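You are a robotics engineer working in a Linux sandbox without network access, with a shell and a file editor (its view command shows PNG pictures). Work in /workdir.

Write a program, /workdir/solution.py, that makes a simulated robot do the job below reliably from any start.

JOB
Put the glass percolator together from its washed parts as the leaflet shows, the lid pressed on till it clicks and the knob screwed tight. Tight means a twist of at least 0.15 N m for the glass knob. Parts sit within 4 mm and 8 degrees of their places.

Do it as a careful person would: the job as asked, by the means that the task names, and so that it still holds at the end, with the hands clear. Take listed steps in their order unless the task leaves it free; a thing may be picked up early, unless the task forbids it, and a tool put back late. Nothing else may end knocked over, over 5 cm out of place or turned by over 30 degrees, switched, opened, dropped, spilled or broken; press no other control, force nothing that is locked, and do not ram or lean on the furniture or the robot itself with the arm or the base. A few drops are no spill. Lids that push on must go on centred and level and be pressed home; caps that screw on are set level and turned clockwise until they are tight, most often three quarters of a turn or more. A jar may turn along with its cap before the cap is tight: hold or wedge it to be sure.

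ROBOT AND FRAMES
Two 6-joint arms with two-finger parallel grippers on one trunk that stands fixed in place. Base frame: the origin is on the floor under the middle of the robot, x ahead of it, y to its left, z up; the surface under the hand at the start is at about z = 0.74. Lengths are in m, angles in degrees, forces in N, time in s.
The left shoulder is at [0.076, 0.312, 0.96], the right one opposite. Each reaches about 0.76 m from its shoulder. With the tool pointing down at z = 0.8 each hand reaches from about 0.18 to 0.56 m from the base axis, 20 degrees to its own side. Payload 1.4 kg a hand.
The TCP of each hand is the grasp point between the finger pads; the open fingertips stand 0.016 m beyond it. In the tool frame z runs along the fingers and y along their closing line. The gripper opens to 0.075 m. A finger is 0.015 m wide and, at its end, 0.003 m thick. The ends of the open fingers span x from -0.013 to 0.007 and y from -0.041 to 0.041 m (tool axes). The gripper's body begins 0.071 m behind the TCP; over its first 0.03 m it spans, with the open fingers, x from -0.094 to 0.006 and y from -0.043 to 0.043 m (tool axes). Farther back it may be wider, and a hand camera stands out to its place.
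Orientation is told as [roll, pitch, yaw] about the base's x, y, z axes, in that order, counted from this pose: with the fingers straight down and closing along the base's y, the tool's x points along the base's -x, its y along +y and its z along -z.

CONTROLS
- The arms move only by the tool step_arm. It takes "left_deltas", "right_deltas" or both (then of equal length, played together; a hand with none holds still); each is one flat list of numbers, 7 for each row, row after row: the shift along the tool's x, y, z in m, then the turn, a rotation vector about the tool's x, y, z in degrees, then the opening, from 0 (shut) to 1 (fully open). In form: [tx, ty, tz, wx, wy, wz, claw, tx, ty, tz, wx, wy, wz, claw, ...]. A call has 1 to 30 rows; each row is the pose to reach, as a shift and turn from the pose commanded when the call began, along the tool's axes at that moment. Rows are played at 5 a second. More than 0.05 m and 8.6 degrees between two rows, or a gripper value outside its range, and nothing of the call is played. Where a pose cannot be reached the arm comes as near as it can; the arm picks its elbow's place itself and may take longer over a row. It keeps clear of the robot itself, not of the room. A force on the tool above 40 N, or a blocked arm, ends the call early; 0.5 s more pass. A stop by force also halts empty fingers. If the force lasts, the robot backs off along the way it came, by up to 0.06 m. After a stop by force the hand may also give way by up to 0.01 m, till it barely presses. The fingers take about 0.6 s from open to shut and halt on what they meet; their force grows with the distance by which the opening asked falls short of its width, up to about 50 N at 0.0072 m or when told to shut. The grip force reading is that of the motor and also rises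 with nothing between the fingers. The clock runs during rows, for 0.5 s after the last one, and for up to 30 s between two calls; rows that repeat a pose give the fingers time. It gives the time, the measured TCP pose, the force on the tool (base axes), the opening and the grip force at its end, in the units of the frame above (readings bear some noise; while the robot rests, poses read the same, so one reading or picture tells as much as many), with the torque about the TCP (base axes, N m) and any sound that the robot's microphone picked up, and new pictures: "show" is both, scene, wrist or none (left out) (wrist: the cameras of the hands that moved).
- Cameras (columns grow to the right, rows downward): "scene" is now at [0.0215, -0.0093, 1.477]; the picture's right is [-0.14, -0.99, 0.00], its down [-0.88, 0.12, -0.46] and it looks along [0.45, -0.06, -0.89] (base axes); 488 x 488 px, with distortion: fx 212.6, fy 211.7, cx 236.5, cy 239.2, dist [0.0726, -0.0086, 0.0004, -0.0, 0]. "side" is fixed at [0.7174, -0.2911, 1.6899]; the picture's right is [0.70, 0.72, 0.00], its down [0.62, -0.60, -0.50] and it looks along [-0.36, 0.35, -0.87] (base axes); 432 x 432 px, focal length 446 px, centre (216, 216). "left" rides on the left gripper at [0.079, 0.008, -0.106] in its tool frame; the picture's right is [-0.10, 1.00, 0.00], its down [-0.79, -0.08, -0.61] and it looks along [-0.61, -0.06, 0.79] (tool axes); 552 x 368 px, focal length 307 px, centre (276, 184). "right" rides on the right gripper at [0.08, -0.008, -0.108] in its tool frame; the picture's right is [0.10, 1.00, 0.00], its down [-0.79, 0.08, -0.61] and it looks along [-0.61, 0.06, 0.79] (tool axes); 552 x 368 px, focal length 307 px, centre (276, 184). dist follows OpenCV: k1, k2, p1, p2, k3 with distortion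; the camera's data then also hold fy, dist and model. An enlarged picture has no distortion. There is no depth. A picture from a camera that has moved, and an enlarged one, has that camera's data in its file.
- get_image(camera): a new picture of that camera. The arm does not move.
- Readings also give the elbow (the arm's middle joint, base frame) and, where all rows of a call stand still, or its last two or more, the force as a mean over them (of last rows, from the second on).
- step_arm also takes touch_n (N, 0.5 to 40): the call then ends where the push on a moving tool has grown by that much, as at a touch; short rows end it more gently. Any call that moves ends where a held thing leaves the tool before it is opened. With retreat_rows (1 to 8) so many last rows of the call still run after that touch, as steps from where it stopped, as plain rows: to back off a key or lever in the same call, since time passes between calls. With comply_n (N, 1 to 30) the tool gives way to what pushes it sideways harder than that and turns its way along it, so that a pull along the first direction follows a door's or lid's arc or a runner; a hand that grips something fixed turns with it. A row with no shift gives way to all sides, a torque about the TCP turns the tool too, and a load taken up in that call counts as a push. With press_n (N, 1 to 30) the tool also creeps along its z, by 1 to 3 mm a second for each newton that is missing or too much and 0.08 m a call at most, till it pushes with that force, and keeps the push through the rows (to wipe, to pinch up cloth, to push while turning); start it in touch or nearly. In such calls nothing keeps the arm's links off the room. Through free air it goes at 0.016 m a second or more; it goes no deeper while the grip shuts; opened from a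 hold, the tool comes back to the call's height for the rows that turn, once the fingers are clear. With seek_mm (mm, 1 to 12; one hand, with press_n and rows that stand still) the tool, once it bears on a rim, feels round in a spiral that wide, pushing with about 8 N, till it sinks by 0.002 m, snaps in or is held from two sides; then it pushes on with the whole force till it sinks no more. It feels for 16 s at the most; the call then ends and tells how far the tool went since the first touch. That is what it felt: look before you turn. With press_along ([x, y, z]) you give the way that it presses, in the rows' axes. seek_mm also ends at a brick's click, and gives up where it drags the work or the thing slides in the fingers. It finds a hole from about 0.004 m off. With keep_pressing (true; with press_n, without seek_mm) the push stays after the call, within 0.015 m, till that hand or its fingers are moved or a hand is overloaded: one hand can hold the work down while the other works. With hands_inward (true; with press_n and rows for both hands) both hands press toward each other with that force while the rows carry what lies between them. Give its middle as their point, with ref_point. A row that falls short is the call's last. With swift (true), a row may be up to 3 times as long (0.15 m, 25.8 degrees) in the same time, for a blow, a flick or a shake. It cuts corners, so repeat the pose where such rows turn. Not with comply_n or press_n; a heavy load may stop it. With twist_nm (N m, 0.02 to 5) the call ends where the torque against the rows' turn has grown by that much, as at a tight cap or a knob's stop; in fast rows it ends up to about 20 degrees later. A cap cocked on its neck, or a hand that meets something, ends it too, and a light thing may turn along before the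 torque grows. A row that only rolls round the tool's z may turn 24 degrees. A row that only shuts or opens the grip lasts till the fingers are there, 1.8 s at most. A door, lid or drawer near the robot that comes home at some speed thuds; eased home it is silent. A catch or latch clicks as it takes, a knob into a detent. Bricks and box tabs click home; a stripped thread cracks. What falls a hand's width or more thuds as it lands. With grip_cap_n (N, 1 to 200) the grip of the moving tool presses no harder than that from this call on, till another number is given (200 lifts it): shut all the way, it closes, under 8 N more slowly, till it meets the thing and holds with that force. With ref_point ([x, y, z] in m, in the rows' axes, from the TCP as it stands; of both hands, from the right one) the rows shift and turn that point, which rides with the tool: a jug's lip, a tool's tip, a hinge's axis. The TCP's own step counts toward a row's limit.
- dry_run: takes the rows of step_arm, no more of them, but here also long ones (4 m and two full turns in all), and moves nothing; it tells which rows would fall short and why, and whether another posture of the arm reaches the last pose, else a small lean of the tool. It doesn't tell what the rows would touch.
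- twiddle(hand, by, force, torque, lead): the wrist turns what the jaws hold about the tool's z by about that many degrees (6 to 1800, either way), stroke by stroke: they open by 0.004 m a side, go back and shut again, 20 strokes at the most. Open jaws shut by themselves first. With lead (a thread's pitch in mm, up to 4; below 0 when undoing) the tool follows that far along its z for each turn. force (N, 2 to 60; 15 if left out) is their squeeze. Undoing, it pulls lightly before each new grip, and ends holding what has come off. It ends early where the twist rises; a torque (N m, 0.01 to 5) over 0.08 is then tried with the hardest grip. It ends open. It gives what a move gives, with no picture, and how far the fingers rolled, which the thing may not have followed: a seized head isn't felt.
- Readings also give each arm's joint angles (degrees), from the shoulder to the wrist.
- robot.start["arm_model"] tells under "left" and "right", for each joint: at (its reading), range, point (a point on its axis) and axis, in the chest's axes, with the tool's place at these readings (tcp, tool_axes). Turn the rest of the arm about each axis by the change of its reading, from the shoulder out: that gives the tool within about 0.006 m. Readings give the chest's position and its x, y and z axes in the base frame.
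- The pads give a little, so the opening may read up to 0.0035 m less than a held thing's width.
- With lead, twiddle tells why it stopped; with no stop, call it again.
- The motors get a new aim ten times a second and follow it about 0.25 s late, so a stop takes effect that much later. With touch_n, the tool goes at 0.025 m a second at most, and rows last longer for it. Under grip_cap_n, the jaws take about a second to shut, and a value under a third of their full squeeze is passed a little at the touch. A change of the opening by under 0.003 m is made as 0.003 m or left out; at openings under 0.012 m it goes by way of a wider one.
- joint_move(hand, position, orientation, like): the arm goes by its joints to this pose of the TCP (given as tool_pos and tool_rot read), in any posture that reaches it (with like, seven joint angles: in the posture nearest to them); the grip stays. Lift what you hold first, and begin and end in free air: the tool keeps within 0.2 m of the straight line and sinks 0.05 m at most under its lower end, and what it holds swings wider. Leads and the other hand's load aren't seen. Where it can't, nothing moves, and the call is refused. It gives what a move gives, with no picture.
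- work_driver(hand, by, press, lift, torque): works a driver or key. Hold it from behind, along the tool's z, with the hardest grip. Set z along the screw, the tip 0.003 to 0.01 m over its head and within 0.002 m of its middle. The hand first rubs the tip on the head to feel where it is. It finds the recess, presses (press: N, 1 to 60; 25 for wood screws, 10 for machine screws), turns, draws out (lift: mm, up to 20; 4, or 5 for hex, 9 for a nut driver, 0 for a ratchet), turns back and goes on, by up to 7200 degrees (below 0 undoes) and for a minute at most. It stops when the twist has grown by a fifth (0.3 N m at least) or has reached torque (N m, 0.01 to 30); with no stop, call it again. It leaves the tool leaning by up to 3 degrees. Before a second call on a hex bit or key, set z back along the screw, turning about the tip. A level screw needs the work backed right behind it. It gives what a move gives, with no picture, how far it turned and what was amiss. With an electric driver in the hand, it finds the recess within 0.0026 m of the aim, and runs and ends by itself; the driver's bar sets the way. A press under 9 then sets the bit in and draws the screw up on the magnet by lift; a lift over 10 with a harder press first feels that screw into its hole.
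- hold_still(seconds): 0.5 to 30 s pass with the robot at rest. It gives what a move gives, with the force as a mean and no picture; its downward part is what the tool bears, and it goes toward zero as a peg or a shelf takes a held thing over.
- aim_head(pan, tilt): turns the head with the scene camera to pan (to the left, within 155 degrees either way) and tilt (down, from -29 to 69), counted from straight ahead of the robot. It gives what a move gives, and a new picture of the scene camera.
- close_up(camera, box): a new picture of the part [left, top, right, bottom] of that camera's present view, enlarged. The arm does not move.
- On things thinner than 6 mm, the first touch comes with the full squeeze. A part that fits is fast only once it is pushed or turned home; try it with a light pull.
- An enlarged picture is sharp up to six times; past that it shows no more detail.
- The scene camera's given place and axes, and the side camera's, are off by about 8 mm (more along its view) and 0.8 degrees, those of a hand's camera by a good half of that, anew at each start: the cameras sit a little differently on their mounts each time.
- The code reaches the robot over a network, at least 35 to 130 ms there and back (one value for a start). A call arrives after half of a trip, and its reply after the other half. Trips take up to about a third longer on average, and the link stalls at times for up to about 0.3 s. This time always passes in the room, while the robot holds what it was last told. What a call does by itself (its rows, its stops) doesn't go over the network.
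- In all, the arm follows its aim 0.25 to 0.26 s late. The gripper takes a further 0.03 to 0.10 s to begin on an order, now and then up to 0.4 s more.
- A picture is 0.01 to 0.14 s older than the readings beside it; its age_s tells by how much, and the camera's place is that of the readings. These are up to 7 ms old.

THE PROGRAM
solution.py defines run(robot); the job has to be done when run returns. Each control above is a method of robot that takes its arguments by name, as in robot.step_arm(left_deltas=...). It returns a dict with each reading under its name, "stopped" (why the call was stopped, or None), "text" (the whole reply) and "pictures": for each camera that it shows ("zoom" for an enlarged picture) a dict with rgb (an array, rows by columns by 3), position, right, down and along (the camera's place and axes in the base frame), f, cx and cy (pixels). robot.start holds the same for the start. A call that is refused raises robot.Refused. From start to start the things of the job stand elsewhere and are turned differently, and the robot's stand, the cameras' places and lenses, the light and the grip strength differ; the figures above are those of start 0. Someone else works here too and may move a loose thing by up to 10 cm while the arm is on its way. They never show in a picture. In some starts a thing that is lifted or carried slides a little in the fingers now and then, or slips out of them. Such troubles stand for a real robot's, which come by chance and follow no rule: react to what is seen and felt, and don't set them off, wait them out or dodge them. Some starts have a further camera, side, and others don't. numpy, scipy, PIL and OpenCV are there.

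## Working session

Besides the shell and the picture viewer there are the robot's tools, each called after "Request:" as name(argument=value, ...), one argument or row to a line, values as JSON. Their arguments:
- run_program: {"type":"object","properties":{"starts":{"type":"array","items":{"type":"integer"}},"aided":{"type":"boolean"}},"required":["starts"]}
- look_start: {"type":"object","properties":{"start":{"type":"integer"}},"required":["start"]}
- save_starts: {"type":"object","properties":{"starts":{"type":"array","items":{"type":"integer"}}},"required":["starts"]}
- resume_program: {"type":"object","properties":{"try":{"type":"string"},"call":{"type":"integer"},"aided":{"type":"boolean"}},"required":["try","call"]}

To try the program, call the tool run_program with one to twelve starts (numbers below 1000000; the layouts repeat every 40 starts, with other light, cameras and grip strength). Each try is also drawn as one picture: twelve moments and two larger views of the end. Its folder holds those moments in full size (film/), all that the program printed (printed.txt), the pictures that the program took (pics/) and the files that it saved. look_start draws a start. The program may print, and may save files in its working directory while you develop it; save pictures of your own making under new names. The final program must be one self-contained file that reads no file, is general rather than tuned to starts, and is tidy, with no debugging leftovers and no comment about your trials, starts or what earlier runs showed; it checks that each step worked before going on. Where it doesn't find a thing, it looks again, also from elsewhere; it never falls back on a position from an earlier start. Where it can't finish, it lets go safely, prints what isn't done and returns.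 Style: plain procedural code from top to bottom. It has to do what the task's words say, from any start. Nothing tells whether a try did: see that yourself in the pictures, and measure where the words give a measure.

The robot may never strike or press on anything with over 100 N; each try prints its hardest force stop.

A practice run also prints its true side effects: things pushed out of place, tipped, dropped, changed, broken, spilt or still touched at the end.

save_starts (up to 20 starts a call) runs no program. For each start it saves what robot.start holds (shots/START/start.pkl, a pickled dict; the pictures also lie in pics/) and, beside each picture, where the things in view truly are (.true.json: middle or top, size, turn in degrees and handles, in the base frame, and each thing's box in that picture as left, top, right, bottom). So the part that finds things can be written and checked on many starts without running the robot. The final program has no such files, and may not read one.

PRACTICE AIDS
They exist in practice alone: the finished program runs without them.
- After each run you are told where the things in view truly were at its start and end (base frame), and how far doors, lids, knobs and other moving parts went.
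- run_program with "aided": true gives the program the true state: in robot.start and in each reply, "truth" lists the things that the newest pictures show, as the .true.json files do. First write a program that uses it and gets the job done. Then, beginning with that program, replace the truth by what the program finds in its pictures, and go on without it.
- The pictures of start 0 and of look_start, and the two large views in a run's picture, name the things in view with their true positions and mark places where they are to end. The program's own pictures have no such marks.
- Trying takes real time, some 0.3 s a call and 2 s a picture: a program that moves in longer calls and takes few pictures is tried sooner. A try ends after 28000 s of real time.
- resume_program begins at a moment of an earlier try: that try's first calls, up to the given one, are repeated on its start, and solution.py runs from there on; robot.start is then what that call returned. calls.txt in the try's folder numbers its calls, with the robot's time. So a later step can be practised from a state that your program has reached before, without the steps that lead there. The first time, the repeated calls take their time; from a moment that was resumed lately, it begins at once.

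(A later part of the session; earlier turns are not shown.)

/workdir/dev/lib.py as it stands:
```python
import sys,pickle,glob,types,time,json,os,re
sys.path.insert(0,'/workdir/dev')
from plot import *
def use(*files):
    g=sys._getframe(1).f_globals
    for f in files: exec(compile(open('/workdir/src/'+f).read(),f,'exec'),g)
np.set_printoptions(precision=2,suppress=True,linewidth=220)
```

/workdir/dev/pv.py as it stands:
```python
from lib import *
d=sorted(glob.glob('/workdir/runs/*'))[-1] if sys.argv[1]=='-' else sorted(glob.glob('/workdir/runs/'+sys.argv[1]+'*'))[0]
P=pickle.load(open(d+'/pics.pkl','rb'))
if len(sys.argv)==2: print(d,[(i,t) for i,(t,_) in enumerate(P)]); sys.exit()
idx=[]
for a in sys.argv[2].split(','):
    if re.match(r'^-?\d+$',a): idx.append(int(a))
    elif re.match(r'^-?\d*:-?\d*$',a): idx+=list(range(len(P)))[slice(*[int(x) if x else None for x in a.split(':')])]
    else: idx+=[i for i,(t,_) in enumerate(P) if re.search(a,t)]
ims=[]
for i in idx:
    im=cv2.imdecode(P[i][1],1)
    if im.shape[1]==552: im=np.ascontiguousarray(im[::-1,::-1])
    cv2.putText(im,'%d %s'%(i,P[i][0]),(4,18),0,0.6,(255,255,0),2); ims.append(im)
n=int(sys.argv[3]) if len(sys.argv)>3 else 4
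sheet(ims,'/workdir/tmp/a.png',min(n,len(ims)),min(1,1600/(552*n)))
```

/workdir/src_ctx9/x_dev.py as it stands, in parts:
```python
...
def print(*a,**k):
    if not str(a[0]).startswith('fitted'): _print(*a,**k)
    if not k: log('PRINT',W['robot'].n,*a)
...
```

```bash
cd /workdir; grep -v "twist" runs/050_start46/log.txt | cut -c1-200 | sed -n 20,75p; python3 dev/pv.py 050_start46 22,29,30,31,32 3
```

```text
  67 released stem  true-pot [0.59 1.21] z 4 tilt 0 F [ 1. -0.  1.]
   look percolator pot s0.62 d [0.31 0.94 0.21] tilt [-0.43  0.04]
   stacked pump stem s0.46 top [  0.53   0.06 146.1 ] z 4.1 tilt [0.15 0.06]
PRINT 69 fitted: the pump stem
STATE 69 basket spring
  69 route spring cost=0.86 left=0.0 yaw=45.9 pitch=-22.0 goal=0.0
   look basket spring s0.52 d [19.41 20.68 -4.7 ] tilt [ 3.53 -0.39]
   look basket spring s0.42 d [-2.83 -2.15 -0.03] tilt [1.59 2.66]
   look basket spring s0.45 d [-0.24 -0.99  1.24] tilt [2.11 3.04]
   look basket spring s0.43 d [-0.4   0.2   0.18] tilt [2.04 3.2 ]
  131 picked spring grasp=[ 6.13  0.32 22.46] open=12.7 pitch=-25.01 roll=0.64 true-pot [-41.41 122.21] z 39 tilt 0 | bel [-43.41 125.45  36.72] F [-0. -1. -0.]
   look basket spring s0.46 d [-0.29  0.04  0.19] tilt [-0.54 -0.53]
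   look percolator pot s0.69 d [-3.44 -5.52  3.65] tilt [-2.67 -0.94]
   stacked pump stem s0.52 top [  0.65   0.19 146.13] z 4.1 tilt [0.03 0.21]
   look basket spring s0.44 d [-0.13 -0.11  0.08] tilt [0.28 0.12]
   look percolator pot s0.64 d [-0.2   1.51  0.88] tilt [-0.26 -0.19]
  139 line spring step=[ 0.27  0.77 -0.29] miss=2.04 q=[31.56 28.47 83.65 43.06 95.62 15.39]
   look basket spring s0.44 d [ 0.29  0.13 -0.24] tilt [ 0.41 -0.25]
   look percolator pot s0.65 d [ 0.45 -0.52 -0.25] tilt [-0.22 -0.17]
  147 line spring step=[-0.07  0.75  0.15] miss=0.63 q=[31.81 28.5  83.61 42.71 95.6  15.4 ]
   look basket spring s0.44 d [-0.34 -0.15  0.26] tilt [0.19 0.06]
   look percolator pot s0.65 d [-0.33  0.9   0.06] tilt [-0.31 -0.13]
  150 line spring step=[ 0.18  0.8  -0.2 ] miss=1.35 q=[31.71 28.46 83.67 42.89 95.69 15.4 ]
   look basket spring s0.46 d [-0.06  0.01  0.04] tilt [-0.07 -0.26]
   look percolator pot s0.65 d [ 0.19 -0.55 -0.11] tilt [-0.29 -0.05]
  161 line spring step=[-0.06  0.85  0.08] miss=0.46 q=[31.89 28.48 83.6  42.71 95.7  15.3 ]
  165 entered spring ok=1.0 true-pot [-7.41 -0.79] z 145 tilt 5 | bel [ -0.17  -0.15 139.75] F [0. 1. 1.]
  !! 166 stopped in row 4 (right hand): the held thing left the tool; the commanded pose is now the measured one []
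PRINT 166 basket spring: the right arm stopped: stopped in row 4 (right hand): the held thing left the tool; the commanded pose is now the measured one
  167 trouble spring  true-pot [-28.41   9.21] z 9 tilt 89 | bel [  7.14   4.7  132.15] F [-2.  0.  4.]
  !! 168 stopped in row 8 (right hand): the held thing left the tool; the commanded pose is now the measured one []
PRINT 168 basket spring: the right arm stopped: stopped in row 8 (right hand): the held thing left the tool; the commanded pose is now the measured one
  169 trouble spring  true-pot [-33.41   9.21] z 8 tilt 90 | bel [  7.06   4.04 176.17] F [ 1.  0. -2.]
survey {'pot': [-8.0, -3.0, 0.0], 'lid': [-11.0, -4.0, 0.0], 'ring': [-3.0, -2.0, 0.0], 'filter': [-8.0, -3.0, 0.0], 'collar': [-7.0, -2.0, 0.0], 'basket': [-11.0, -6.0, 0.0], 'plate': [-3.0, -6.0, 0.
   look percolator pot s0.75 d [3.24 1.26 2.32] tilt [-0.05 -0.04]
   stacked basket spring s0.11 top [ 0.  0. 80.] z 62.0 tilt [0. 0.]
  187 route spring cost=6.22 left=0.0 yaw=-81.58 pitch=10.0 goal=[ 0.46 -0.24  0.74 23.53 10.  ]
   look basket spring s0.10 d [-1.03  5.99  0.14] tilt [0.52 0.52]
  tipped basket spring s0.18 at [517.69 -94.94 742.2 ] axis [1.   0.01 0.  ]
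PRINT 191 basket spring: the basket spring is not where it was
  192 trouble spring  true-pot [-33.41   9.21] z 8 tilt 90 F [-0. -0. -0.]
survey {'pot': [-8.0, -3.0, 0.0], 'lid': [-11.0, -4.0, 0.0], 'ring': [-3.0, -2.0, 0.0], 'collar': [-7.0, -2.0, 0.0], 'filter': [-8.0, -3.0, 0.0], 'basket': [-11.0, -6.0, 0.0], 'plate': [-3.0, -6.0, 0.
  205 route spring drag=3.64 left=1.0 how=[54.54  0.  ] shift=[-0.06 -0.06  0.  ]
   look basket spring s0.14 d [ 46.15   4.98 -30.29] tilt [-0.83 -1.45]
  tipped basket spring s0.15 at [328.46 358.33 757.74] axis [-0.82  0.58  0.01]
PRINT 208 basket spring: the basket spring is not where it was
  209 trouble spring  true-pot [-33.41   9.21] z 8 tilt 90 F [-0. -2. -1.]
survey {'pot': [-8.0, -3.0, 0.0], 'lid': [-11.0, -4.0, 0.0], 'ring': [-3.0, -2.0, 0.0], 'filter': [-8.0, -3.0, 0.0], 'collar': [-7.0, -2.0, 0.0], 'basket': [-11.0, -6.0, 0.0], 'plate': [-3.0, -6.0, 0.
  221 route spring cost=4.05 left=0.0 yaw=67.17 pitch=-34.0 goal=0.0
   look basket spring s0.18 d [45.18 43.56  1.69] tilt [ 0.11 -0.95]
  tipped basket spring s0.19 at [281.44 237.84 779.12] axis [-0.92  0.4   0.03]
PRINT 225 basket spring: the basket spring is not where it was
  226 trouble spring  true-pot [-33.41   9.21] z 8 tilt 90 F [-0. -0. -0.]
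survey {'pot': [-8.0, -3.0, 0.0], 'lid': [-11.0, -4.0, 0.0], 'ring': [-3.0, -2.0, 0.0], 'filter': [-8.0, -3.0, 0.0], 'collar': [-7.0, -2.0, 0.0], 'basket': [-11.0, -6.0, 0.0], 'plate': [-3.0, -6.0, 0.
  239 route spring cost=2.03 left=1.0 yaw=-56.08 pitch=-34.0 goal=0.0
   look basket spring s0.19 d [ -8.56 -23.15  25.1 ] tilt [-0.26  2.25]
```

View /workdir/tmp/a.png

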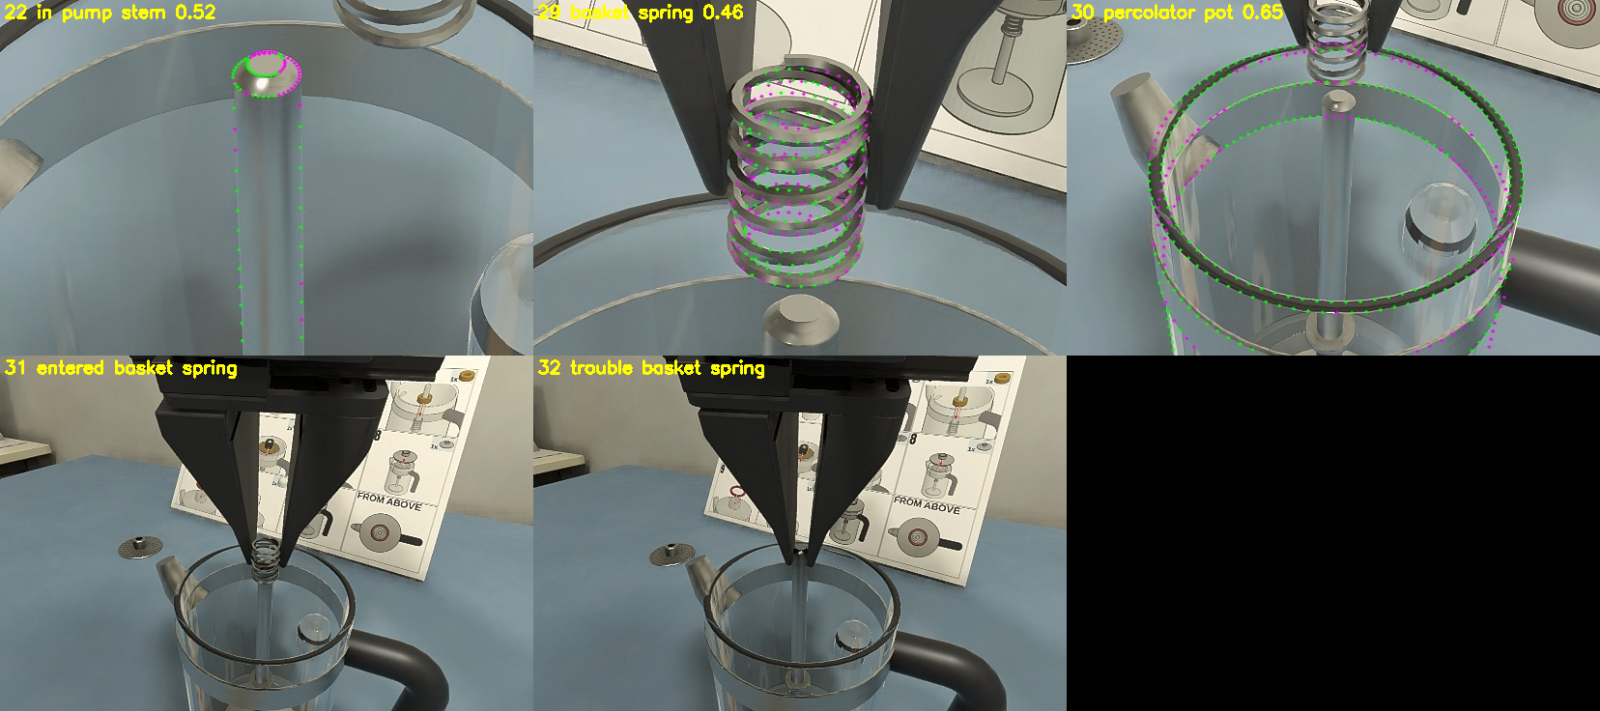

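```bash
cd /workdir; sed -n '/^15[0-9] /,/^168 /p' runs/050_start46/moves.txt | cut -c1-260; grep -n "^16[0-6]" runs/050_start46/calls.txt | cut -c1-200; cat src/x_t.py; cat > solution.py <<'E'
import cv2
def run(robot):
    r=robot.get_image(camera='right')
    for t in r['truth']: print(t['name'],t['centre'],t['foot_top_z'],t['tilt'],t['yaw'])
    r=robot.close_up(camera='right',box=[180,150,372,278]); cv2.imwrite('z1.png',r['pictures']['zoom']['rgb'][...,::-1])
E
```

```text
151 r advance>place>line_up>creep n3 aim [32.53 28.31 83.47 39.88 95.72 15.45] q [31.94 28.48 83.66 41.57 95.69 15.3 ] tcp [450.7 -64.1 918.9] F [-0.  0. -0.] sag [-0.01 -0.15 -0.2  -0.06  0.03  0.05]
152 r advance>place>line_up>creep n3 aim [31.01 28.31 83.47 44.26 95.72 15.45] q [31.82 28.5  83.65 42.56 95.69 15.4 ] tcp [447.8 -67.  917.7] F [-1.  0.  0.] sag [-0.01 -0.15 -0.2  -0.06  0.03  0.05]
153 r advance>place>line_up>creep n3 aim [32.49 28.31 83.47 44.13 95.72 15.45] q [31.89 28.53 83.61 42.9  95.7  15.3 ] tcp [446.5 -67.3 917.3] F [-0. -0. -1.] sag [-0.01 -0.15 -0.2  -0.06  0.03  0.05]
154 r advance>place>line_up>creep n3 aim [31.88 28.31 83.47 40.03 95.72 15.45] q [31.83 28.49 83.61 42.02 95.69 15.4 ] tcp [449.8 -65.7 918.5] F [ 0.  0. -1.] sag [-0.01 -0.15 -0.2  -0.06  0.03  0.05]
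155 r advance>place>line_up>creep n3 aim [32.49 28.31 83.47 44.14 95.72 15.45] q [31.93 28.49 83.62 42.92 95.69 15.3 ] tcp [446.2 -67.  917.6] F [ 0.  0. -0.] sag [-0.01 -0.15 -0.2  -0.06  0.03  0.05]
156 r advance>place>line_up>creep n3 aim [31.88 28.31 83.47 40.17 95.72 15.45] q [31.81 28.5  83.59 42.09 95.7  15.4 ] tcp [449.7 -65.9 918.5] F [ 0.  0. -0.] sag [-0.01 -0.15 -0.2  -0.06  0.03  0.05]
157 r advance>place>line_up>creep n3 aim [32.47 28.31 83.47 44.01 95.72 15.45] q [31.8  28.5  83.59 42.5  95.6  15.3 ] tcp [448.2 -66.7 918.1] F [ 0.  0. -1.] sag [-0.01 -0.15 -0.2  -0.06  0.03  0.05]
158 r advance>place>line_up>creep n3 aim [32.55 28.31 83.47 44.03 95.72 15.45] q [31.81 28.49 83.6  42.6  95.6  15.3 ] tcp [447.8 -66.9 918. ] F [-1.  0.  1.] sag [-0.01 -0.15 -0.2  -0.06  0.03  0.05]
159 r advance>place>line_up>creep n3 aim [32.63 28.31 83.47 44.05 95.72 15.45] q [31.89 28.48 83.6  42.71 95.7  15.3 ] tcp [447.2 -66.8 918. ] F [-1. -0. -0.] sag [-0.01 -0.15 -0.2  -0.06  0.03  0.05]
162 r finish_step>advance>place>sink n6 aim [31.88 31.18 83.4  42.65 95.73 15.35] q [31.9  29.49 83.7  42.61 95.7  15.4 ] tcp [446.5 -67.1 909.9] F [-1. -1.  1.] sag [-0.01 -0.15 -0.2  -0.06  0.03  0.05]
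163 r finish_step>advance>place>sink n3 aim [31.88 31.69 83.4  42.65 95.73 15.35] q [31.89 30.2  83.73 42.62 95.7  15.3 ] tcp [445.9 -67.7 904.4] F [-2. -0.  1.] sag [-0.01 -0.15 -0.2  -0.06  0.03  0.05]
164 r finish_step>advance>place>sink n1 aim [31.88 30.05 83.53 42.56 95.73 15.35] q [31.86 30.14 83.62 42.75 95.71 15.29] tcp [446.1 -67.9 905.3] F [0. 1. 1.] sag [-0.01 -0.15 -0.2  -0.06  0.03  0.05]
166 r advance>place>reach>glide n14 aim [32.14 34.48 95.25 26.39 96.74 16.62] q [31.88 30.21 85.82 38.21 95.71 15.4 ] tcp [452.7 -63.5 897.6] F [-2.  0.  4.] sag [-0.01 -0.15 -0.2  -0.06  0.03  0.05]
168 r finish_step>back_off>back_off>glide n9 aim [31.75 27.12 76.14 49.19 95.65 15.29] q [31.76 29.12 77.33 48.02 95.61 15.3 ] tcp [452.7 -64.2 941.6] F [ 1.  0. -2.] sag [-0.01 -0.15 -0.2  -0.06  0.03  0.05]
160:160 227.2 s close_up
161:161 227.8 s close_up
162:162 229.9 s step_arm
163:163 231.2 s step_arm
164:164 232.0 s step_arm
165:165 232.2 s get_image
166:166 234.2 s step_arm


import pickle
def run(robot):
    ims=[]
    def show(r,tag):
        z=robot.close_up(camera='left',box=[186,130,366,250])['pictures']['zoom']['rgb']; ims.append((tag+' %.1f %.1fN'%(r['left_finger_gap']*1000,r['left_finger_force']),cv2.imencode('.jpg',z)[1])); print(ims[-1][0])
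    r=robot.hold_still(seconds=0.5); show(r,'start')
    for g in (0.03,0.034,0.037,0.040,0.043):
        r=robot.step_arm(left_deltas=[0,0,0,0,0,0,g/0.075]*3); show(r,'g%.0f'%(g*1000))
    pickle.dump(ims,open('pics.pkl','wb'))
```

Request:
resume_program(
  try="050_start46",
  call=161,
  aided=true,
)

```text
start 46: the program ran to its end; ended at 228 s after 2 calls; force stops 0; side effects: pc spring is still touched; picture: runs/051_start46/film.png
truly, at the start (base frame, m): percolator pot middle [0.453, -0.078, 0.806], turned -92.0 degrees; pump stem middle [0.518, 0.212, 0.811], turned 28.0 degrees; basket spring middle [0.415, 0.059, 0.749], turned 65.0 degrees; brass collar middle [0.338, 0.013, 0.744], turned 108.0 degrees; coffee basket middle [0.526, -0.306, 0.758], turned 104.0 degrees; mesh filter middle [0.346, -0.068, 0.75], turned 76.0 degrees; spreader plate middle [0.617, 0.183, 0.748], turned -94.0 degrees; sealing ring middle [0.319, 0.24, 0.762], turned -106.0 degrees; pot lid middle [0.384, -0.275, 0.756], turned -2.0 degrees; glass knob middle [0.547, -0.087, 0.754], turned 44.0 degrees; draining board middle [0.333, 0.288, 0.75], turned -106.0 degrees
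truly, at the end (base frame, m): percolator pot middle [0.453, -0.078, 0.806], turned -92.0 degrees; pump stem middle [0.454, -0.065, 0.815], turned 10.0 degrees; basket spring middle [0.448, -0.066, 0.907], turned 35.0 degrees; brass collar middle [0.338, 0.013, 0.744], turned 108.0 degrees; coffee basket middle [0.526, -0.306, 0.758], turned 104.0 degrees; mesh filter middle [0.346, -0.068, 0.75], turned 76.0 degrees; spreader plate middle [0.617, 0.183, 0.748], turned -94.0 degrees; sealing ring middle [0.319, 0.24, 0.762], turned -106.0 degrees; pot lid middle [0.384, -0.275, 0.756], turned -2.0 degrees; glass knob middle [0.547, -0.087, 0.754], turned 44.0 degrees; leaflet middle [0.812, 0.005, 0.873], turned -97.0 degrees; draining board middle [0.333, 0.288, 0.75], turned -106.0 degrees
percolator pot [0.453, -0.078, 0.806] [0.74, 0.873] 0 -92.0
pump stem [0.454, -0.065, 0.815] [0.744, 0.886] 0 10.0
basket spring [0.448, -0.066, 0.907] [0.897, 0.917] 6 35.0
brass collar [0.338, 0.013, 0.744] [0.74, 0.749] 0 108.0
coffee basket [0.526, -0.306, 0.758] [0.74, 0.776] 0 104.0
mesh filter [0.346, -0.068, 0.75] [0.74, 0.76] 0 76.0
spreader plate [0.617, 0.183, 0.748] [0.74, 0.755] 0 -94.0
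sealing ring [0.319, 0.24, 0.762] [0.76, 0.763] 0 -106.0
pot lid [0.384, -0.275, 0.756] [0.74, 0.772] 0 -2.0
glass knob [0.547, -0.087, 0.754] [0.74, 0.768] 0 44.0
leaflet [0.812, 0.005, 0.873] [0.74, 1.005] 0 -97.0
draining board [0.333, 0.288, 0.75] [0.74, 0.761] 0 -106.0
```

Request:
resume_program(
  try="050_start46",
  call=165,
  aided=true,
)

```text
start 46: the program ran to its end; ended at 232 s after 2 calls; force stops 0; side effects: pc spring is still touched; picture: runs/052_start46/film.png
truly, at the start (base frame, m): percolator pot middle [0.453, -0.078, 0.806], turned -92.0 degrees; pump stem middle [0.518, 0.212, 0.811], turned 28.0 degrees; basket spring middle [0.415, 0.059, 0.749], turned 65.0 degrees; brass collar middle [0.338, 0.013, 0.744], turned 108.0 degrees; coffee basket middle [0.526, -0.306, 0.758], turned 104.0 degrees; mesh filter middle [0.346, -0.068, 0.75], turned 76.0 degrees; spreader plate middle [0.617, 0.183, 0.748], turned -94.0 degrees; sealing ring middle [0.319, 0.24, 0.762], turned -106.0 degrees; pot lid middle [0.384, -0.275, 0.756], turned -2.0 degrees; glass knob middle [0.547, -0.087, 0.754], turned 44.0 degrees; draining board middle [0.333, 0.288, 0.75], turned -106.0 degrees
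truly, at the end (base frame, m): percolator pot middle [0.453, -0.078, 0.806], turned -92.0 degrees; pump stem middle [0.454, -0.065, 0.815], turned 10.0 degrees; basket spring middle [0.446, -0.067, 0.894], turned 35.0 degrees; brass collar middle [0.338, 0.013, 0.744], turned 108.0 degrees; coffee basket middle [0.526, -0.306, 0.758], turned 104.0 degrees; mesh filter middle [0.346, -0.068, 0.75], turned 76.0 degrees; spreader plate middle [0.617, 0.183, 0.748], turned -94.0 degrees; sealing ring middle [0.319, 0.24, 0.762], turned -106.0 degrees; pot lid middle [0.384, -0.275, 0.756], turned -2.0 degrees; glass knob middle [0.547, -0.087, 0.754], turned 44.0 degrees; leaflet middle [0.812, 0.005, 0.873], turned -97.0 degrees; draining board middle [0.333, 0.288, 0.75], turned -106.0 degrees
percolator pot [0.453, -0.078, 0.806] [0.74, 0.873] 0 -92.0
pump stem [0.454, -0.065, 0.815] [0.744, 0.886] 0 10.0
basket spring [0.446, -0.067, 0.894] [0.885, 0.904] 5 35.0
brass collar [0.338, 0.013, 0.744] [0.74, 0.749] 0 108.0
coffee basket [0.526, -0.306, 0.758] [0.74, 0.776] 0 104.0
mesh filter [0.346, -0.068, 0.75] [0.74, 0.76] 0 76.0
spreader plate [0.617, 0.183, 0.748] [0.74, 0.755] 0 -94.0
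sealing ring [0.319, 0.24, 0.762] [0.76, 0.763] 0 -106.0
pot lid [0.384, -0.275, 0.756] [0.74, 0.772] 0 -2.0
glass knob [0.547, -0.087, 0.754] [0.74, 0.768] 0 44.0
leaflet [0.812, 0.005, 0.873] [0.74, 1.005] 0 -97.0
draining board [0.333, 0.288, 0.75] [0.74, 0.761] 0 -106.0
```

```bash
cd /workdir; cat src/d_vision.py
```

```text
# ---------------------------------------------------------------- edge models in pictures

def prepare(shot, camera=None):
    """A picture with its gradients. The camera's frame is the picture's own unless one is given."""
    rgb = shot["rgb"].astype(np.float32)
    red, green, blue = np.moveaxis(rgb, 2, 0)
    lab = cv2.GaussianBlur(np.dstack([rgb.mean(2), (red - blue) * 0.6, (red + blue - 2 * green) * 0.35]), (0, 0), 0.8)
    gx, gy = cv2.Sobel(lab, -1, 1, 0, scale=0.125), cv2.Sobel(lab, -1, 0, 1, scale=0.125)
    return {"rgb": shot["rgb"], "lab": lab, "gx": gx, "gy": gy, "free": np.ones(lab.shape[:2], bool),
            "grain": float(np.median(np.sqrt((gx[::3, ::3] ** 2 + gy[::3, ::3] ** 2).sum(2)))),
            "camera": camera_of(shot) if camera is None else camera,
            "f": shot["f"], "centre": np.array([shot["cx"], shot["cy"]]) - 0.5}


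def camera_of(shot):
    return frame(Rotation.from_matrix(np.c_[shot["right"], shot["down"], shot["along"]]).as_matrix(), shot["position"])


def project(pic, points):
    x = (points - pic["camera"][:3, 3]) @ pic["camera"][:3, :3]
    return pic["centre"] + pic["f"] * x[..., :2] / np.maximum(x[..., 2:], 1e-3), x[..., 2]


def ray(pic, uv):
    x = (np.asarray(uv, float) - pic["centre"]) / pic["f"]
    return np.concatenate([x, np.ones_like(x[..., :1])], -1) @ pic["camera"][:3, :3].T


def onto_plane(pic, uv, z):
    eye, way = pic["camera"][:3, 3], ray(pic, uv)
    return eye + way * (z - eye[2]) / np.minimum(way[..., 2:], -1e-3)


def edge_offsets(pic, uv, normal, reach):
    """For each point the offset along its normal to the best edge nearby, and that edge's strength (0 to 1)."""
    s = np.arange(-np.ceil(reach) - 1, np.ceil(reach) + 1.01, 0.5 if reach < 8 else 1.0)
    tangent = np.c_[-normal[:, 1], normal[:, 0]]
    across, sideways = 0, 0
    for shift in (-1.5, 0, 1.5):
        xy = ((uv + shift * tangent)[:, None] + s[:, None] * normal[:, None]).astype(np.float32)
        gx, gy = (cv2.remap(pic[k], xy, None, cv2.INTER_LINEAR) for k in ("gx", "gy"))
        across = across + (gx * normal[:, :1, None] + gy * normal[:, 1:, None]) / 3
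        sideways = sideways + (gx * tangent[:, :1, None] + gy * tangent[:, 1:, None]) / 3
    g = np.linalg.norm(across, axis=2)
    clean = np.maximum(g ** 2 - 6 * (sideways ** 2).sum(2), 0)
    strength = (clean / (g ** 2 + (1.5 * pic["grain"] + 0.8) ** 2))[:, 1:-1]
    peak = (g[:, 1:-1] >= g[:, :-2]) & (g[:, 1:-1] > g[:, 2:])
    merit = peak * strength * g[:, 1:-1] ** 0.3 * np.exp(-(s[1:-1] / reach) ** 2 * 1.5)
    k, i = merit.argmax(1), np.arange(len(uv))
    a, b, c = g[i, k], g[i, k + 1], g[i, k + 2]
    fine = np.clip(0.5 * (a - c) / np.minimum(a - 2 * b + c, -1e-6), -0.5, 0.5)
    return s[k + 1] + fine * (s[1] - s[0]), np.where(merit[i, k] > 0, strength[i, k], 0)


NEAR, FAR = 1, -1


def circle(r, z, half=0, bulge=0.0):
    """A round edge, or its near or far half. With a bulge it is the outline of a rounded edge of that radius
    round this circle: the outer outline, or below zero the inner one."""
    a = np.linspace(0, 2 * np.pi, 8 * int(4.5 + r / 5), endpoint=False)
    return np.column_stack(np.broadcast_arrays(r * np.cos(a), r * np.sin(a), z, -np.sin(a), np.cos(a), 0, bulge, half))


def flanks(r, low, high):
    """The two outlines of a cylinder."""
    z = np.linspace(low, high, 7 + 2 * int((high - low) / 8))[1:-1]
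    return np.vstack([np.column_stack(np.broadcast_arrays(0, 0, z, 0, 0, 1, side, 0)) for side in (r, -r)])


def wire(points, radius):
    """The two outlines of a bent wire."""
    along = unit(np.gradient(points, axis=0))
    return np.vstack([np.column_stack([points, along, np.full(len(points), side), np.zeros(len(points))])
                      for side in (radius, -radius)])


def coil(r, turns, heights, radius):
    t = np.linspace(turns[0], turns[-1], 180)
    return wire(np.c_[r * np.cos(2 * np.pi * t), r * np.sin(2 * np.pi * t), np.interp(t, turns, heights)], radius)


def model(profile, *edges):
    """Edges, and the profile (r, z, r, z, ...) of a solid of revolution just inside them that hides what is behind."""
    e = np.vstack(edges)
    return {"at": e[:, :3] / 1000, "along": e[:, 3:6], "bulge": e[:, 6] / 1000, "half": e[:, 7],
            "profile": np.reshape(profile, (-1, 2)) / 1000}


MODELS = {
    POT: model([45.6, 106, 45.6, 116], circle(44.61, 132), circle(41.89, 131.2), circle(45.83, 117.9, NEAR),
               circle(45.83, 104.6, NEAR), circle(44.11, 117.7, FAR), circle(44.11, 103.7, FAR), flanks(44.96, 8, 100)),
    STEM: model([0, 0.3, 27.5, 0.3, 27.5, 3.6, 7, 13, 3.6, 13, 3.6, 55.6, 7.2, 55.6, 7.2, 57, 3.6, 57, 3.6, 140.2, 2, 141.9, 0, 141.9],
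                circle(27.9, 3.9, FAR), circle(27.9, 4.25, NEAR), flanks(3.88, 16, 54), flanks(3.88, 60, 139),
                circle(3.88, 140.45), circle(2.19, 142.1), circle(7.52, 57.3)),
    SPRING: model([], coil(5.82, [0, 0.72, 5.3, 6.02], [0.8, 0.85, 17.35, 17.4], 0.63)),
    COLLAR: model([4.8, 0.3, 9.3, 0.3, 9.3, 8.6, 5.6, 8.6, 4.8, 0.3], circle(8.86, 8.11, FAR, 1.02), circle(8.86, 1.02, NEAR, 1.02),
                  flanks(9.88, 1, 8), circle(5.43, 9.1, NEAR), circle(4.58, 7.98, FAR), circle(9.9, 8.4, NEAR)),
    BASKET: model([5, 0.3, 29, 0.3, 29.5, 2, 29.5, 35.6, 28.2, 35.6, 28.2, 2, 5.9, 2, 5.9, 35.5, 5, 35.5, 5, 0.3],
                  circle(29.93, 35.9), circle(27.86, 35.9), circle(28.55, 1.38, NEAR, 1.38), flanks(29.93, 2, 34),
                  circle(6.18, 35.85), circle(4.52, 35.85), flanks(6.18, 10, 34)),
    FILTER: model([7.5, 0.3, 26, 0.3, 26, 1.2, 10, 1.2, 10, 18.6, 7.5, 18.6, 7.5, 0.3],
                  circle(26.4, 1.57, FAR), circle(26.4, 1.39, NEAR), circle(9.65, 18.6, FAR, 0.71), flanks(10.36, 3, 19),
                  circle(7.03, 19.72, NEAR), circle(7.1, 19.52, FAR), circle(10.36, 1.84, NEAR)),
    PLATE: model([5, 0.3, 29, 0.3, 29, 1.5, 8.4, 1.5, 8.4, 13.5, 7.5, 14.5, 5, 14.5, 5, 0.3],
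                 circle(29.47, 1.83), circle(6.87, 13.5, FAR, 1.96), flanks(8.83, 3, 14), circle(4.55, 14.9),
                 circle(8.17, 15, NEAR), circle(8.83, 1.83, NEAR)),
    LID: model([40, 0.3, 40, 7.3, 45.5, 7.3, 45.5, 9.6, 19, 17.9, 13.7, 17.9, 13.7, 31.5, 12.2, 31.5, 12.2, 15],
               circle(45.86, 9.87), circle(45.86, 7.02, NEAR), circle(14, 31.86), circle(11.85, 31.86),
               flanks(14, 20, 31), circle(14, 18.17, NEAR)),
    RING: model([16.1, 0.6, 19.4, 0.6, 19.4, 2.7, 16.1, 2.7, 16.1, 0.6], circle(19.05, 2.49, FAR, 0.85),
                circle(19.05, 0.85, NEAR, 0.85), circle(16.36, 2.54, NEAR, -0.8), circle(16.36, 0.8, FAR, -0.8)),
    KNOB: model([0, 0.3, 18.6, 0.3, 18.6, 17.4, 16.8, 22.7, 10, 27.6, 0, 27.6], circle(19.02, 17.62), circle(17.07, 22.98),
                circle(9.97, 28.03), circle(18.72, 0.3, NEAR, 0.3), flanks(19.02, 1, 17)),
}


def behind_solid(profile, points, eye):
    """Which points a solid of revolution hides from the eye (all in the solid's frame)."""
    way = unit(eye - points)
    rise = np.where(np.abs(way[:, 2:]) < 1e-4, 1e-4, way[:, 2:])
    r0, z0 = profile[:-1].T
    dr, dz = np.diff(profile, axis=0).T
    t0, dt = (z0 - points[:, 2:]) / rise, dz / rise
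    ax, ay = points[:, :1] + way[:, :1] * t0, points[:, 1:2] + way[:, 1:2] * t0
    bx, by = way[:, :1] * dt, way[:, 1:2] * dt
    a, b, c = bx * bx + by * by - dr * dr, ax * bx + ay * by - r0 * dr, ax * ax + ay * ay - r0 * r0
    root = b * b - a * c
    out = np.zeros(len(points), bool)
    for sign in (-1, 1):
        s = (-b + sign * np.sqrt(np.maximum(root, 0))) / np.where(a == 0, 1e-18, a)
        out |= ((root > 1e-9 * b * b) & (s >= 0) & (s <= 1) & (t0 + s * dt > 0.0005)).any(1)
    return out


def behind_hull(planes, points, eye, margin=0.0004):
    """Which points a convex body, given by its planes, hides from the eye."""
    here, there = points @ planes[:, :3].T + planes[:, 3] - margin, planes[:, :3] @ eye + planes[:, 3] - margin
    cut = here / np.where(here == there, 1e-12, here - there)
    enter = np.where(here > 0, np.where(there > 0, np.inf, cut), 0).max(1)
    return enter < np.where((there > 0) & (here <= 0), cut, 1).min(1)


def outline(m, pose, pic):
    """The model's edge points in the base frame, their pixels, their normals there, and which can be seen."""
    camera = pic["camera"][:3, 3]
    eye = (camera - pose[:3, 3]) @ pose[:3, :3]
    t, bulge = m["along"], m["bulge"][:, None]
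    v = eye - m["at"]
    v = v - t * (v * t).sum(1, keepdims=True)
    lean = np.minimum(np.abs(bulge) / np.linalg.norm(v, axis=1, keepdims=True), 1)
    local = m["at"] + bulge * np.sqrt(1 - lean ** 2) * np.cross(t, unit(v)) + np.abs(bulge) * lean * unit(v)
    points = carry(pose, local)
    uv, depth = project(pic, points)
    d = unit(project(pic, points + 1e-5 * t @ pose[:3, :3].T)[0] - uv + 1e-12)
    seen = (depth > 0.02) & (m["half"] * ((eye - m["at"]) * m["at"])[:, :2].sum(1) >= 0)
    seen &= ~behind_solid(m["profile"], local, eye)
    if not len(m["profile"]):
        # A bare wire: its nearer runs hide the farther ones.
        spine, near = project(pic, carry(pose, m["at"][:len(uv) // 2]))
        width = 1.25 * m["bulge"][0] * pic["f"] / near
        seen &= ~((((uv[:, None] - spine) ** 2).sum(2) < width ** 2) & (near < depth[:, None] - 0.0008)).any(1)
    return points, uv, np.c_[d[:, 1], -d[:, 0]], seen


def in_view(pic, points, uv):
    """Which points lie in the picture and behind nothing that is known to be in the way."""
    camera = pic["camera"][:3, 3]
    seen = (uv > 2).all(1) & (uv < np.array(pic["free"].shape[::-1]) - 3).all(1)
    for planes in pic.get("hulls", ()):
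        seen &= ~behind_hull(planes, points, camera)
    for profile, pose in pic.get("solids", ()):
        back = np.linalg.inv(pose)
        seen &= ~behind_solid(profile, carry(back, points), carry(back, camera))
    return seen


def fit(m, pose, pics, slack=(0.02, 0.02, 0.02, 6, 6, 0.01), prior=None, reaches=(6, 5, 4, 3, 2.5, 2, 2)):
    """Pull the model's pose onto the edges in the pictures. Slack is how far it may stray from the prior along the
    base's axes and about its own. Gives the pose, the share of its edges that was found, and the covariance."""
    prior = pose if prior is None else prior
    stiff = np.diag(1 / np.square(np.r_[slack[:3], np.radians(slack[3:])]))
    stiff[3:, 3:] = prior[:3, :3] @ stiff[3:, 3:] @ prior[:3, :3].T
    score, info = 0.0, stiff
    for reach in reaches:
        rows, offsets, strengths, total = [], [], [], 0
        for pic in pics:
            points, uv, normal, seen = outline(m, pose, pic)
            total += seen.sum()
            seen &= in_view(pic, points, uv)
            if seen.sum() < 8:
                continue
            points, uv, normal = points[seen], uv[seen], normal[seen]
            offset, strength = edge_offsets(pic, uv, normal, reach)
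            pull = np.c_[pic["f"] * normal, -((uv - pic["centre"]) * normal).sum(1)] @ pic["camera"][:3, :3].T
            pull /= project(pic, points)[1][:, None]
            rows.append(np.c_[pull, np.cross(points - pose[:3, 3], pull)])
            offsets.append(offset)
            strengths.append(strength)
        if not rows:
            return pose, 0.0, np.linalg.inv(stiff)
        rows, offsets, strengths = np.vstack(rows), np.concatenate(offsets), np.concatenate(strengths)
        off = np.r_[pose[:3, 3] - prior[:3, 3], turn_of(pose[:3, :3] @ prior[:3, :3].T)]
        step = np.zeros(6)
        for width in np.geomspace(reach * 0.6, 0.45 + 0.1 * reach, 5):
            weight = 0.5 * strengths / (1 + ((offsets - rows @ step) / width) ** 2) ** 2
            info = rows.T @ (rows * weight[:, None]) + stiff
            step = np.linalg.solve(info, rows.T @ (weight * offsets) - stiff @ off)
        score = np.sum(strengths / (1 + (offsets - rows @ step) ** 4)) / max(len(rows), 0.3 * total)
        pose = frame(turn(step[3:]) @ pose[:3, :3], pose[:3, 3] + step[:3])
    return pose, score, np.linalg.inv(info)


def polish(m, found, pics, slack, prior):
    """Fit again from poses that look much alike, to get out of a fit to the wrong one of two close edges."""
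    pivot = m["at"].mean(0)
    radius = np.linalg.norm(m["at"] - pivot, axis=1).mean()
    for _ in range(3):
        pose = found[0]
        middle = carry(pose, pivot)
        sight = middle - pics[0]["camera"][:3, 3]
        pixel = np.linalg.norm(sight) / pics[0]["f"]
        across = unit(np.cross(sight, pose[:3, 2]))
        guesses = []
        for sign in (-1, 1):
            rot = turn(across * sign * min(4 * pixel / radius, np.radians(slack[3])))
            guesses += [frame(rot @ pose[:3, :3], middle + rot @ (pose[:3, 3] - middle)),
                        shifted(pose, sight * sign * 3 * pixel / radius), shifted(pose, pose[:3, 2] * sign * 5 * pixel)]
        best = max((fit(m, guess, pics, slack, prior, (4, 3, 2, 2)) for guess in guesses), key=lambda x: x[1])
        if best[1] < found[1] + 0.02:
            break
        found = best
    return found


def edge_field(pic, blur):
    """How strong the edges are, by doubled direction, as two channels."""
    if ("field", blur) not in pic:
        gx, gy = pic["gx"], pic["gy"]
        xx, yy, xy = ((a * b).sum(2) for a, b in ((gx, gx), (gy, gy), (gx, gy)))
        field = np.dstack([xx - yy, 2 * xy]) / (xx + yy + (2 * pic["grain"] + 1) ** 2)[..., None]
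        pic["field", blur] = cv2.GaussianBlur(field * pic["free"][..., None], (0, 0), blur)
    return pic["field", blur]


def slide(m, pose, pic, window, blur=1.6, count=3):
    """Slide the model's outline over the picture by up to so many pixels: the best shifts, with their scores."""
    _, uv, normal, seen = outline(m, pose, pic)
    seen &= (uv > -window).all(1) & (uv < np.array(pic["free"].shape[::-1]) + window).all(1)
    if seen.sum() < 8:
        return []
    uv, normal = np.rint(uv[seen]).astype(int), normal[seen]
    low, high = uv.min(0), uv.max(0)
    stamp = np.zeros((high[1] - low[1] + 1, high[0] - low[0] + 1, 2), np.float32)
    np.add.at(stamp, (uv[:, 1] - low[1], uv[:, 0] - low[0]), np.c_[normal[:, 0] ** 2 - normal[:, 1] ** 2, 2 * normal.prod(1)])
    shift = np.float32([[1, 0, window - low[0]], [0, 1, window - low[1]]])
    size = stamp.shape[1] + 2 * window, stamp.shape[0] + 2 * window
    area = cv2.warpAffine(edge_field(pic, blur), shift, size, flags=cv2.INTER_NEAREST)
    match = cv2.matchTemplate(area, stamp, cv2.TM_CCORR) / len(uv)
    v, u = np.nonzero(match >= cv2.dilate(match, np.ones((7, 7))))
    return [(match[v[k], u[k]], np.array([u[k], v[k]]) - window) for k in np.argsort(-match[v, u])[:count]]


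def locate(m, poses, pic, aside=0.03, deep=0.02, tries=4, tilt=6.0, spin=0.01):
    """Search across and along the line of sight round each of the expected poses, then fit the best finds."""
    eye, found = pic["camera"][:3, 3], []
    for pose in poses:
        middle = carry(pose, m["at"].mean(0))
        z = project(pic, middle)[1]
        size = np.ptp(m["at"], axis=0).max() * pic["f"] / z
        for dz in np.linspace(-deep, deep, 1 + 2 * int(deep / z * size / 7 + 0.6)) if deep / z * size > 2.8 else [0]:
            guess = shifted(pose, (middle - eye) * dz / z)
            for score, shift in slide(m, guess, pic, int(np.clip(aside * pic["f"] / z, 2, 250))):
                found.append((score, shifted(guess, pic["camera"][:3, :2] @ shift * (z + dz) / pic["f"])))
    found.sort(key=lambda x: -x[0])
    slack = (0.01, 0.01, 0.01, tilt, tilt, spin)
    fits = [(fit(m, guess, [pic], slack), guess) for _, guess in found[:tries]]
    best, guess = max(fits, key=lambda x: x[0][1], default=((poses[0], 0.0, None), None))
    if best[1] < 0.15:
        return best
    return polish(m, best, [pic], slack, frame(swing(best[0][:3, 2], guess[:3, 2]) @ best[0][:3, :3], best[0][:3, 3]))


# One finger's corners (x, distance from its pad, z in mm): its outline as its camera sees it, and its two bodies.
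FINGER_OUTLINE = np.array([[-45.5, 1.64, -29.1], [-9.2, -0.22, 13.06], [4.39, 0.18, 15.85], [4.39, 2.85, 15.04],
                           [4.64, 7.59, -12.16], [4.88, 24.15, -52.24]])
FINGER_WAIST = [[4.6, 0.5, -12.2], [4.6, 7.6, -12.2], [-31, 0.9, -12.2], [-31, 7.6, -12.2]]
FINGER_BODIES = (FINGER_WAIST + [[4.4, 0, 15.9], [4.4, 2.9, 15.1], [-10, 0, 14], [-10, 2.9, 14]],
                 FINGER_WAIST + [[5, 3, -64], [5, 25, -52], [6, 25, -64], [-73, 2.5, -64], [-73, 25, -64]])
RAILS = [[x, y, z] for x in (-94, 7) for y in (-62, 62) for z in (-62.5, -90)]


def both_fingers(corners, gap):
    return [(np.array(corners) + [0, gap * 500, 0]) * [1, side, 1] for side in (1, -1)]


def hand_bodies(gap):
    """The corners of the convex bodies that make up the hand, in the tool's frame."""
    return [np.array(corners) / 1000 for corners in [RAILS] + [f for body in FINGER_BODIES for f in both_fingers(body, gap)]]


def hand_picture(shot, arm):
    """A hand camera's picture, with the hand's own shape and the robot's platform marked as being in the way."""
    pic = prepare(shot, tool_pose(arm) @ arm["mount"])
    bodies = [carry(tool_pose(arm), corners) for corners in hand_bodies(arm["opening"])]
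    pic["hulls"] = [ConvexHull(corners).equations for corners in bodies + [carry(arm["drift"], box_corners(PLATFORM))]]
    covered = np.zeros(pic["free"].shape, np.uint8)
    for corners in bodies:
        cv2.fillConvexPoly(covered, cv2.convexHull(np.rint(project(pic, corners)[0]).astype(np.int32)), 1)
    pic["free"] = cv2.dilate(covered, np.ones((7, 7))) == 0
    return pic
```

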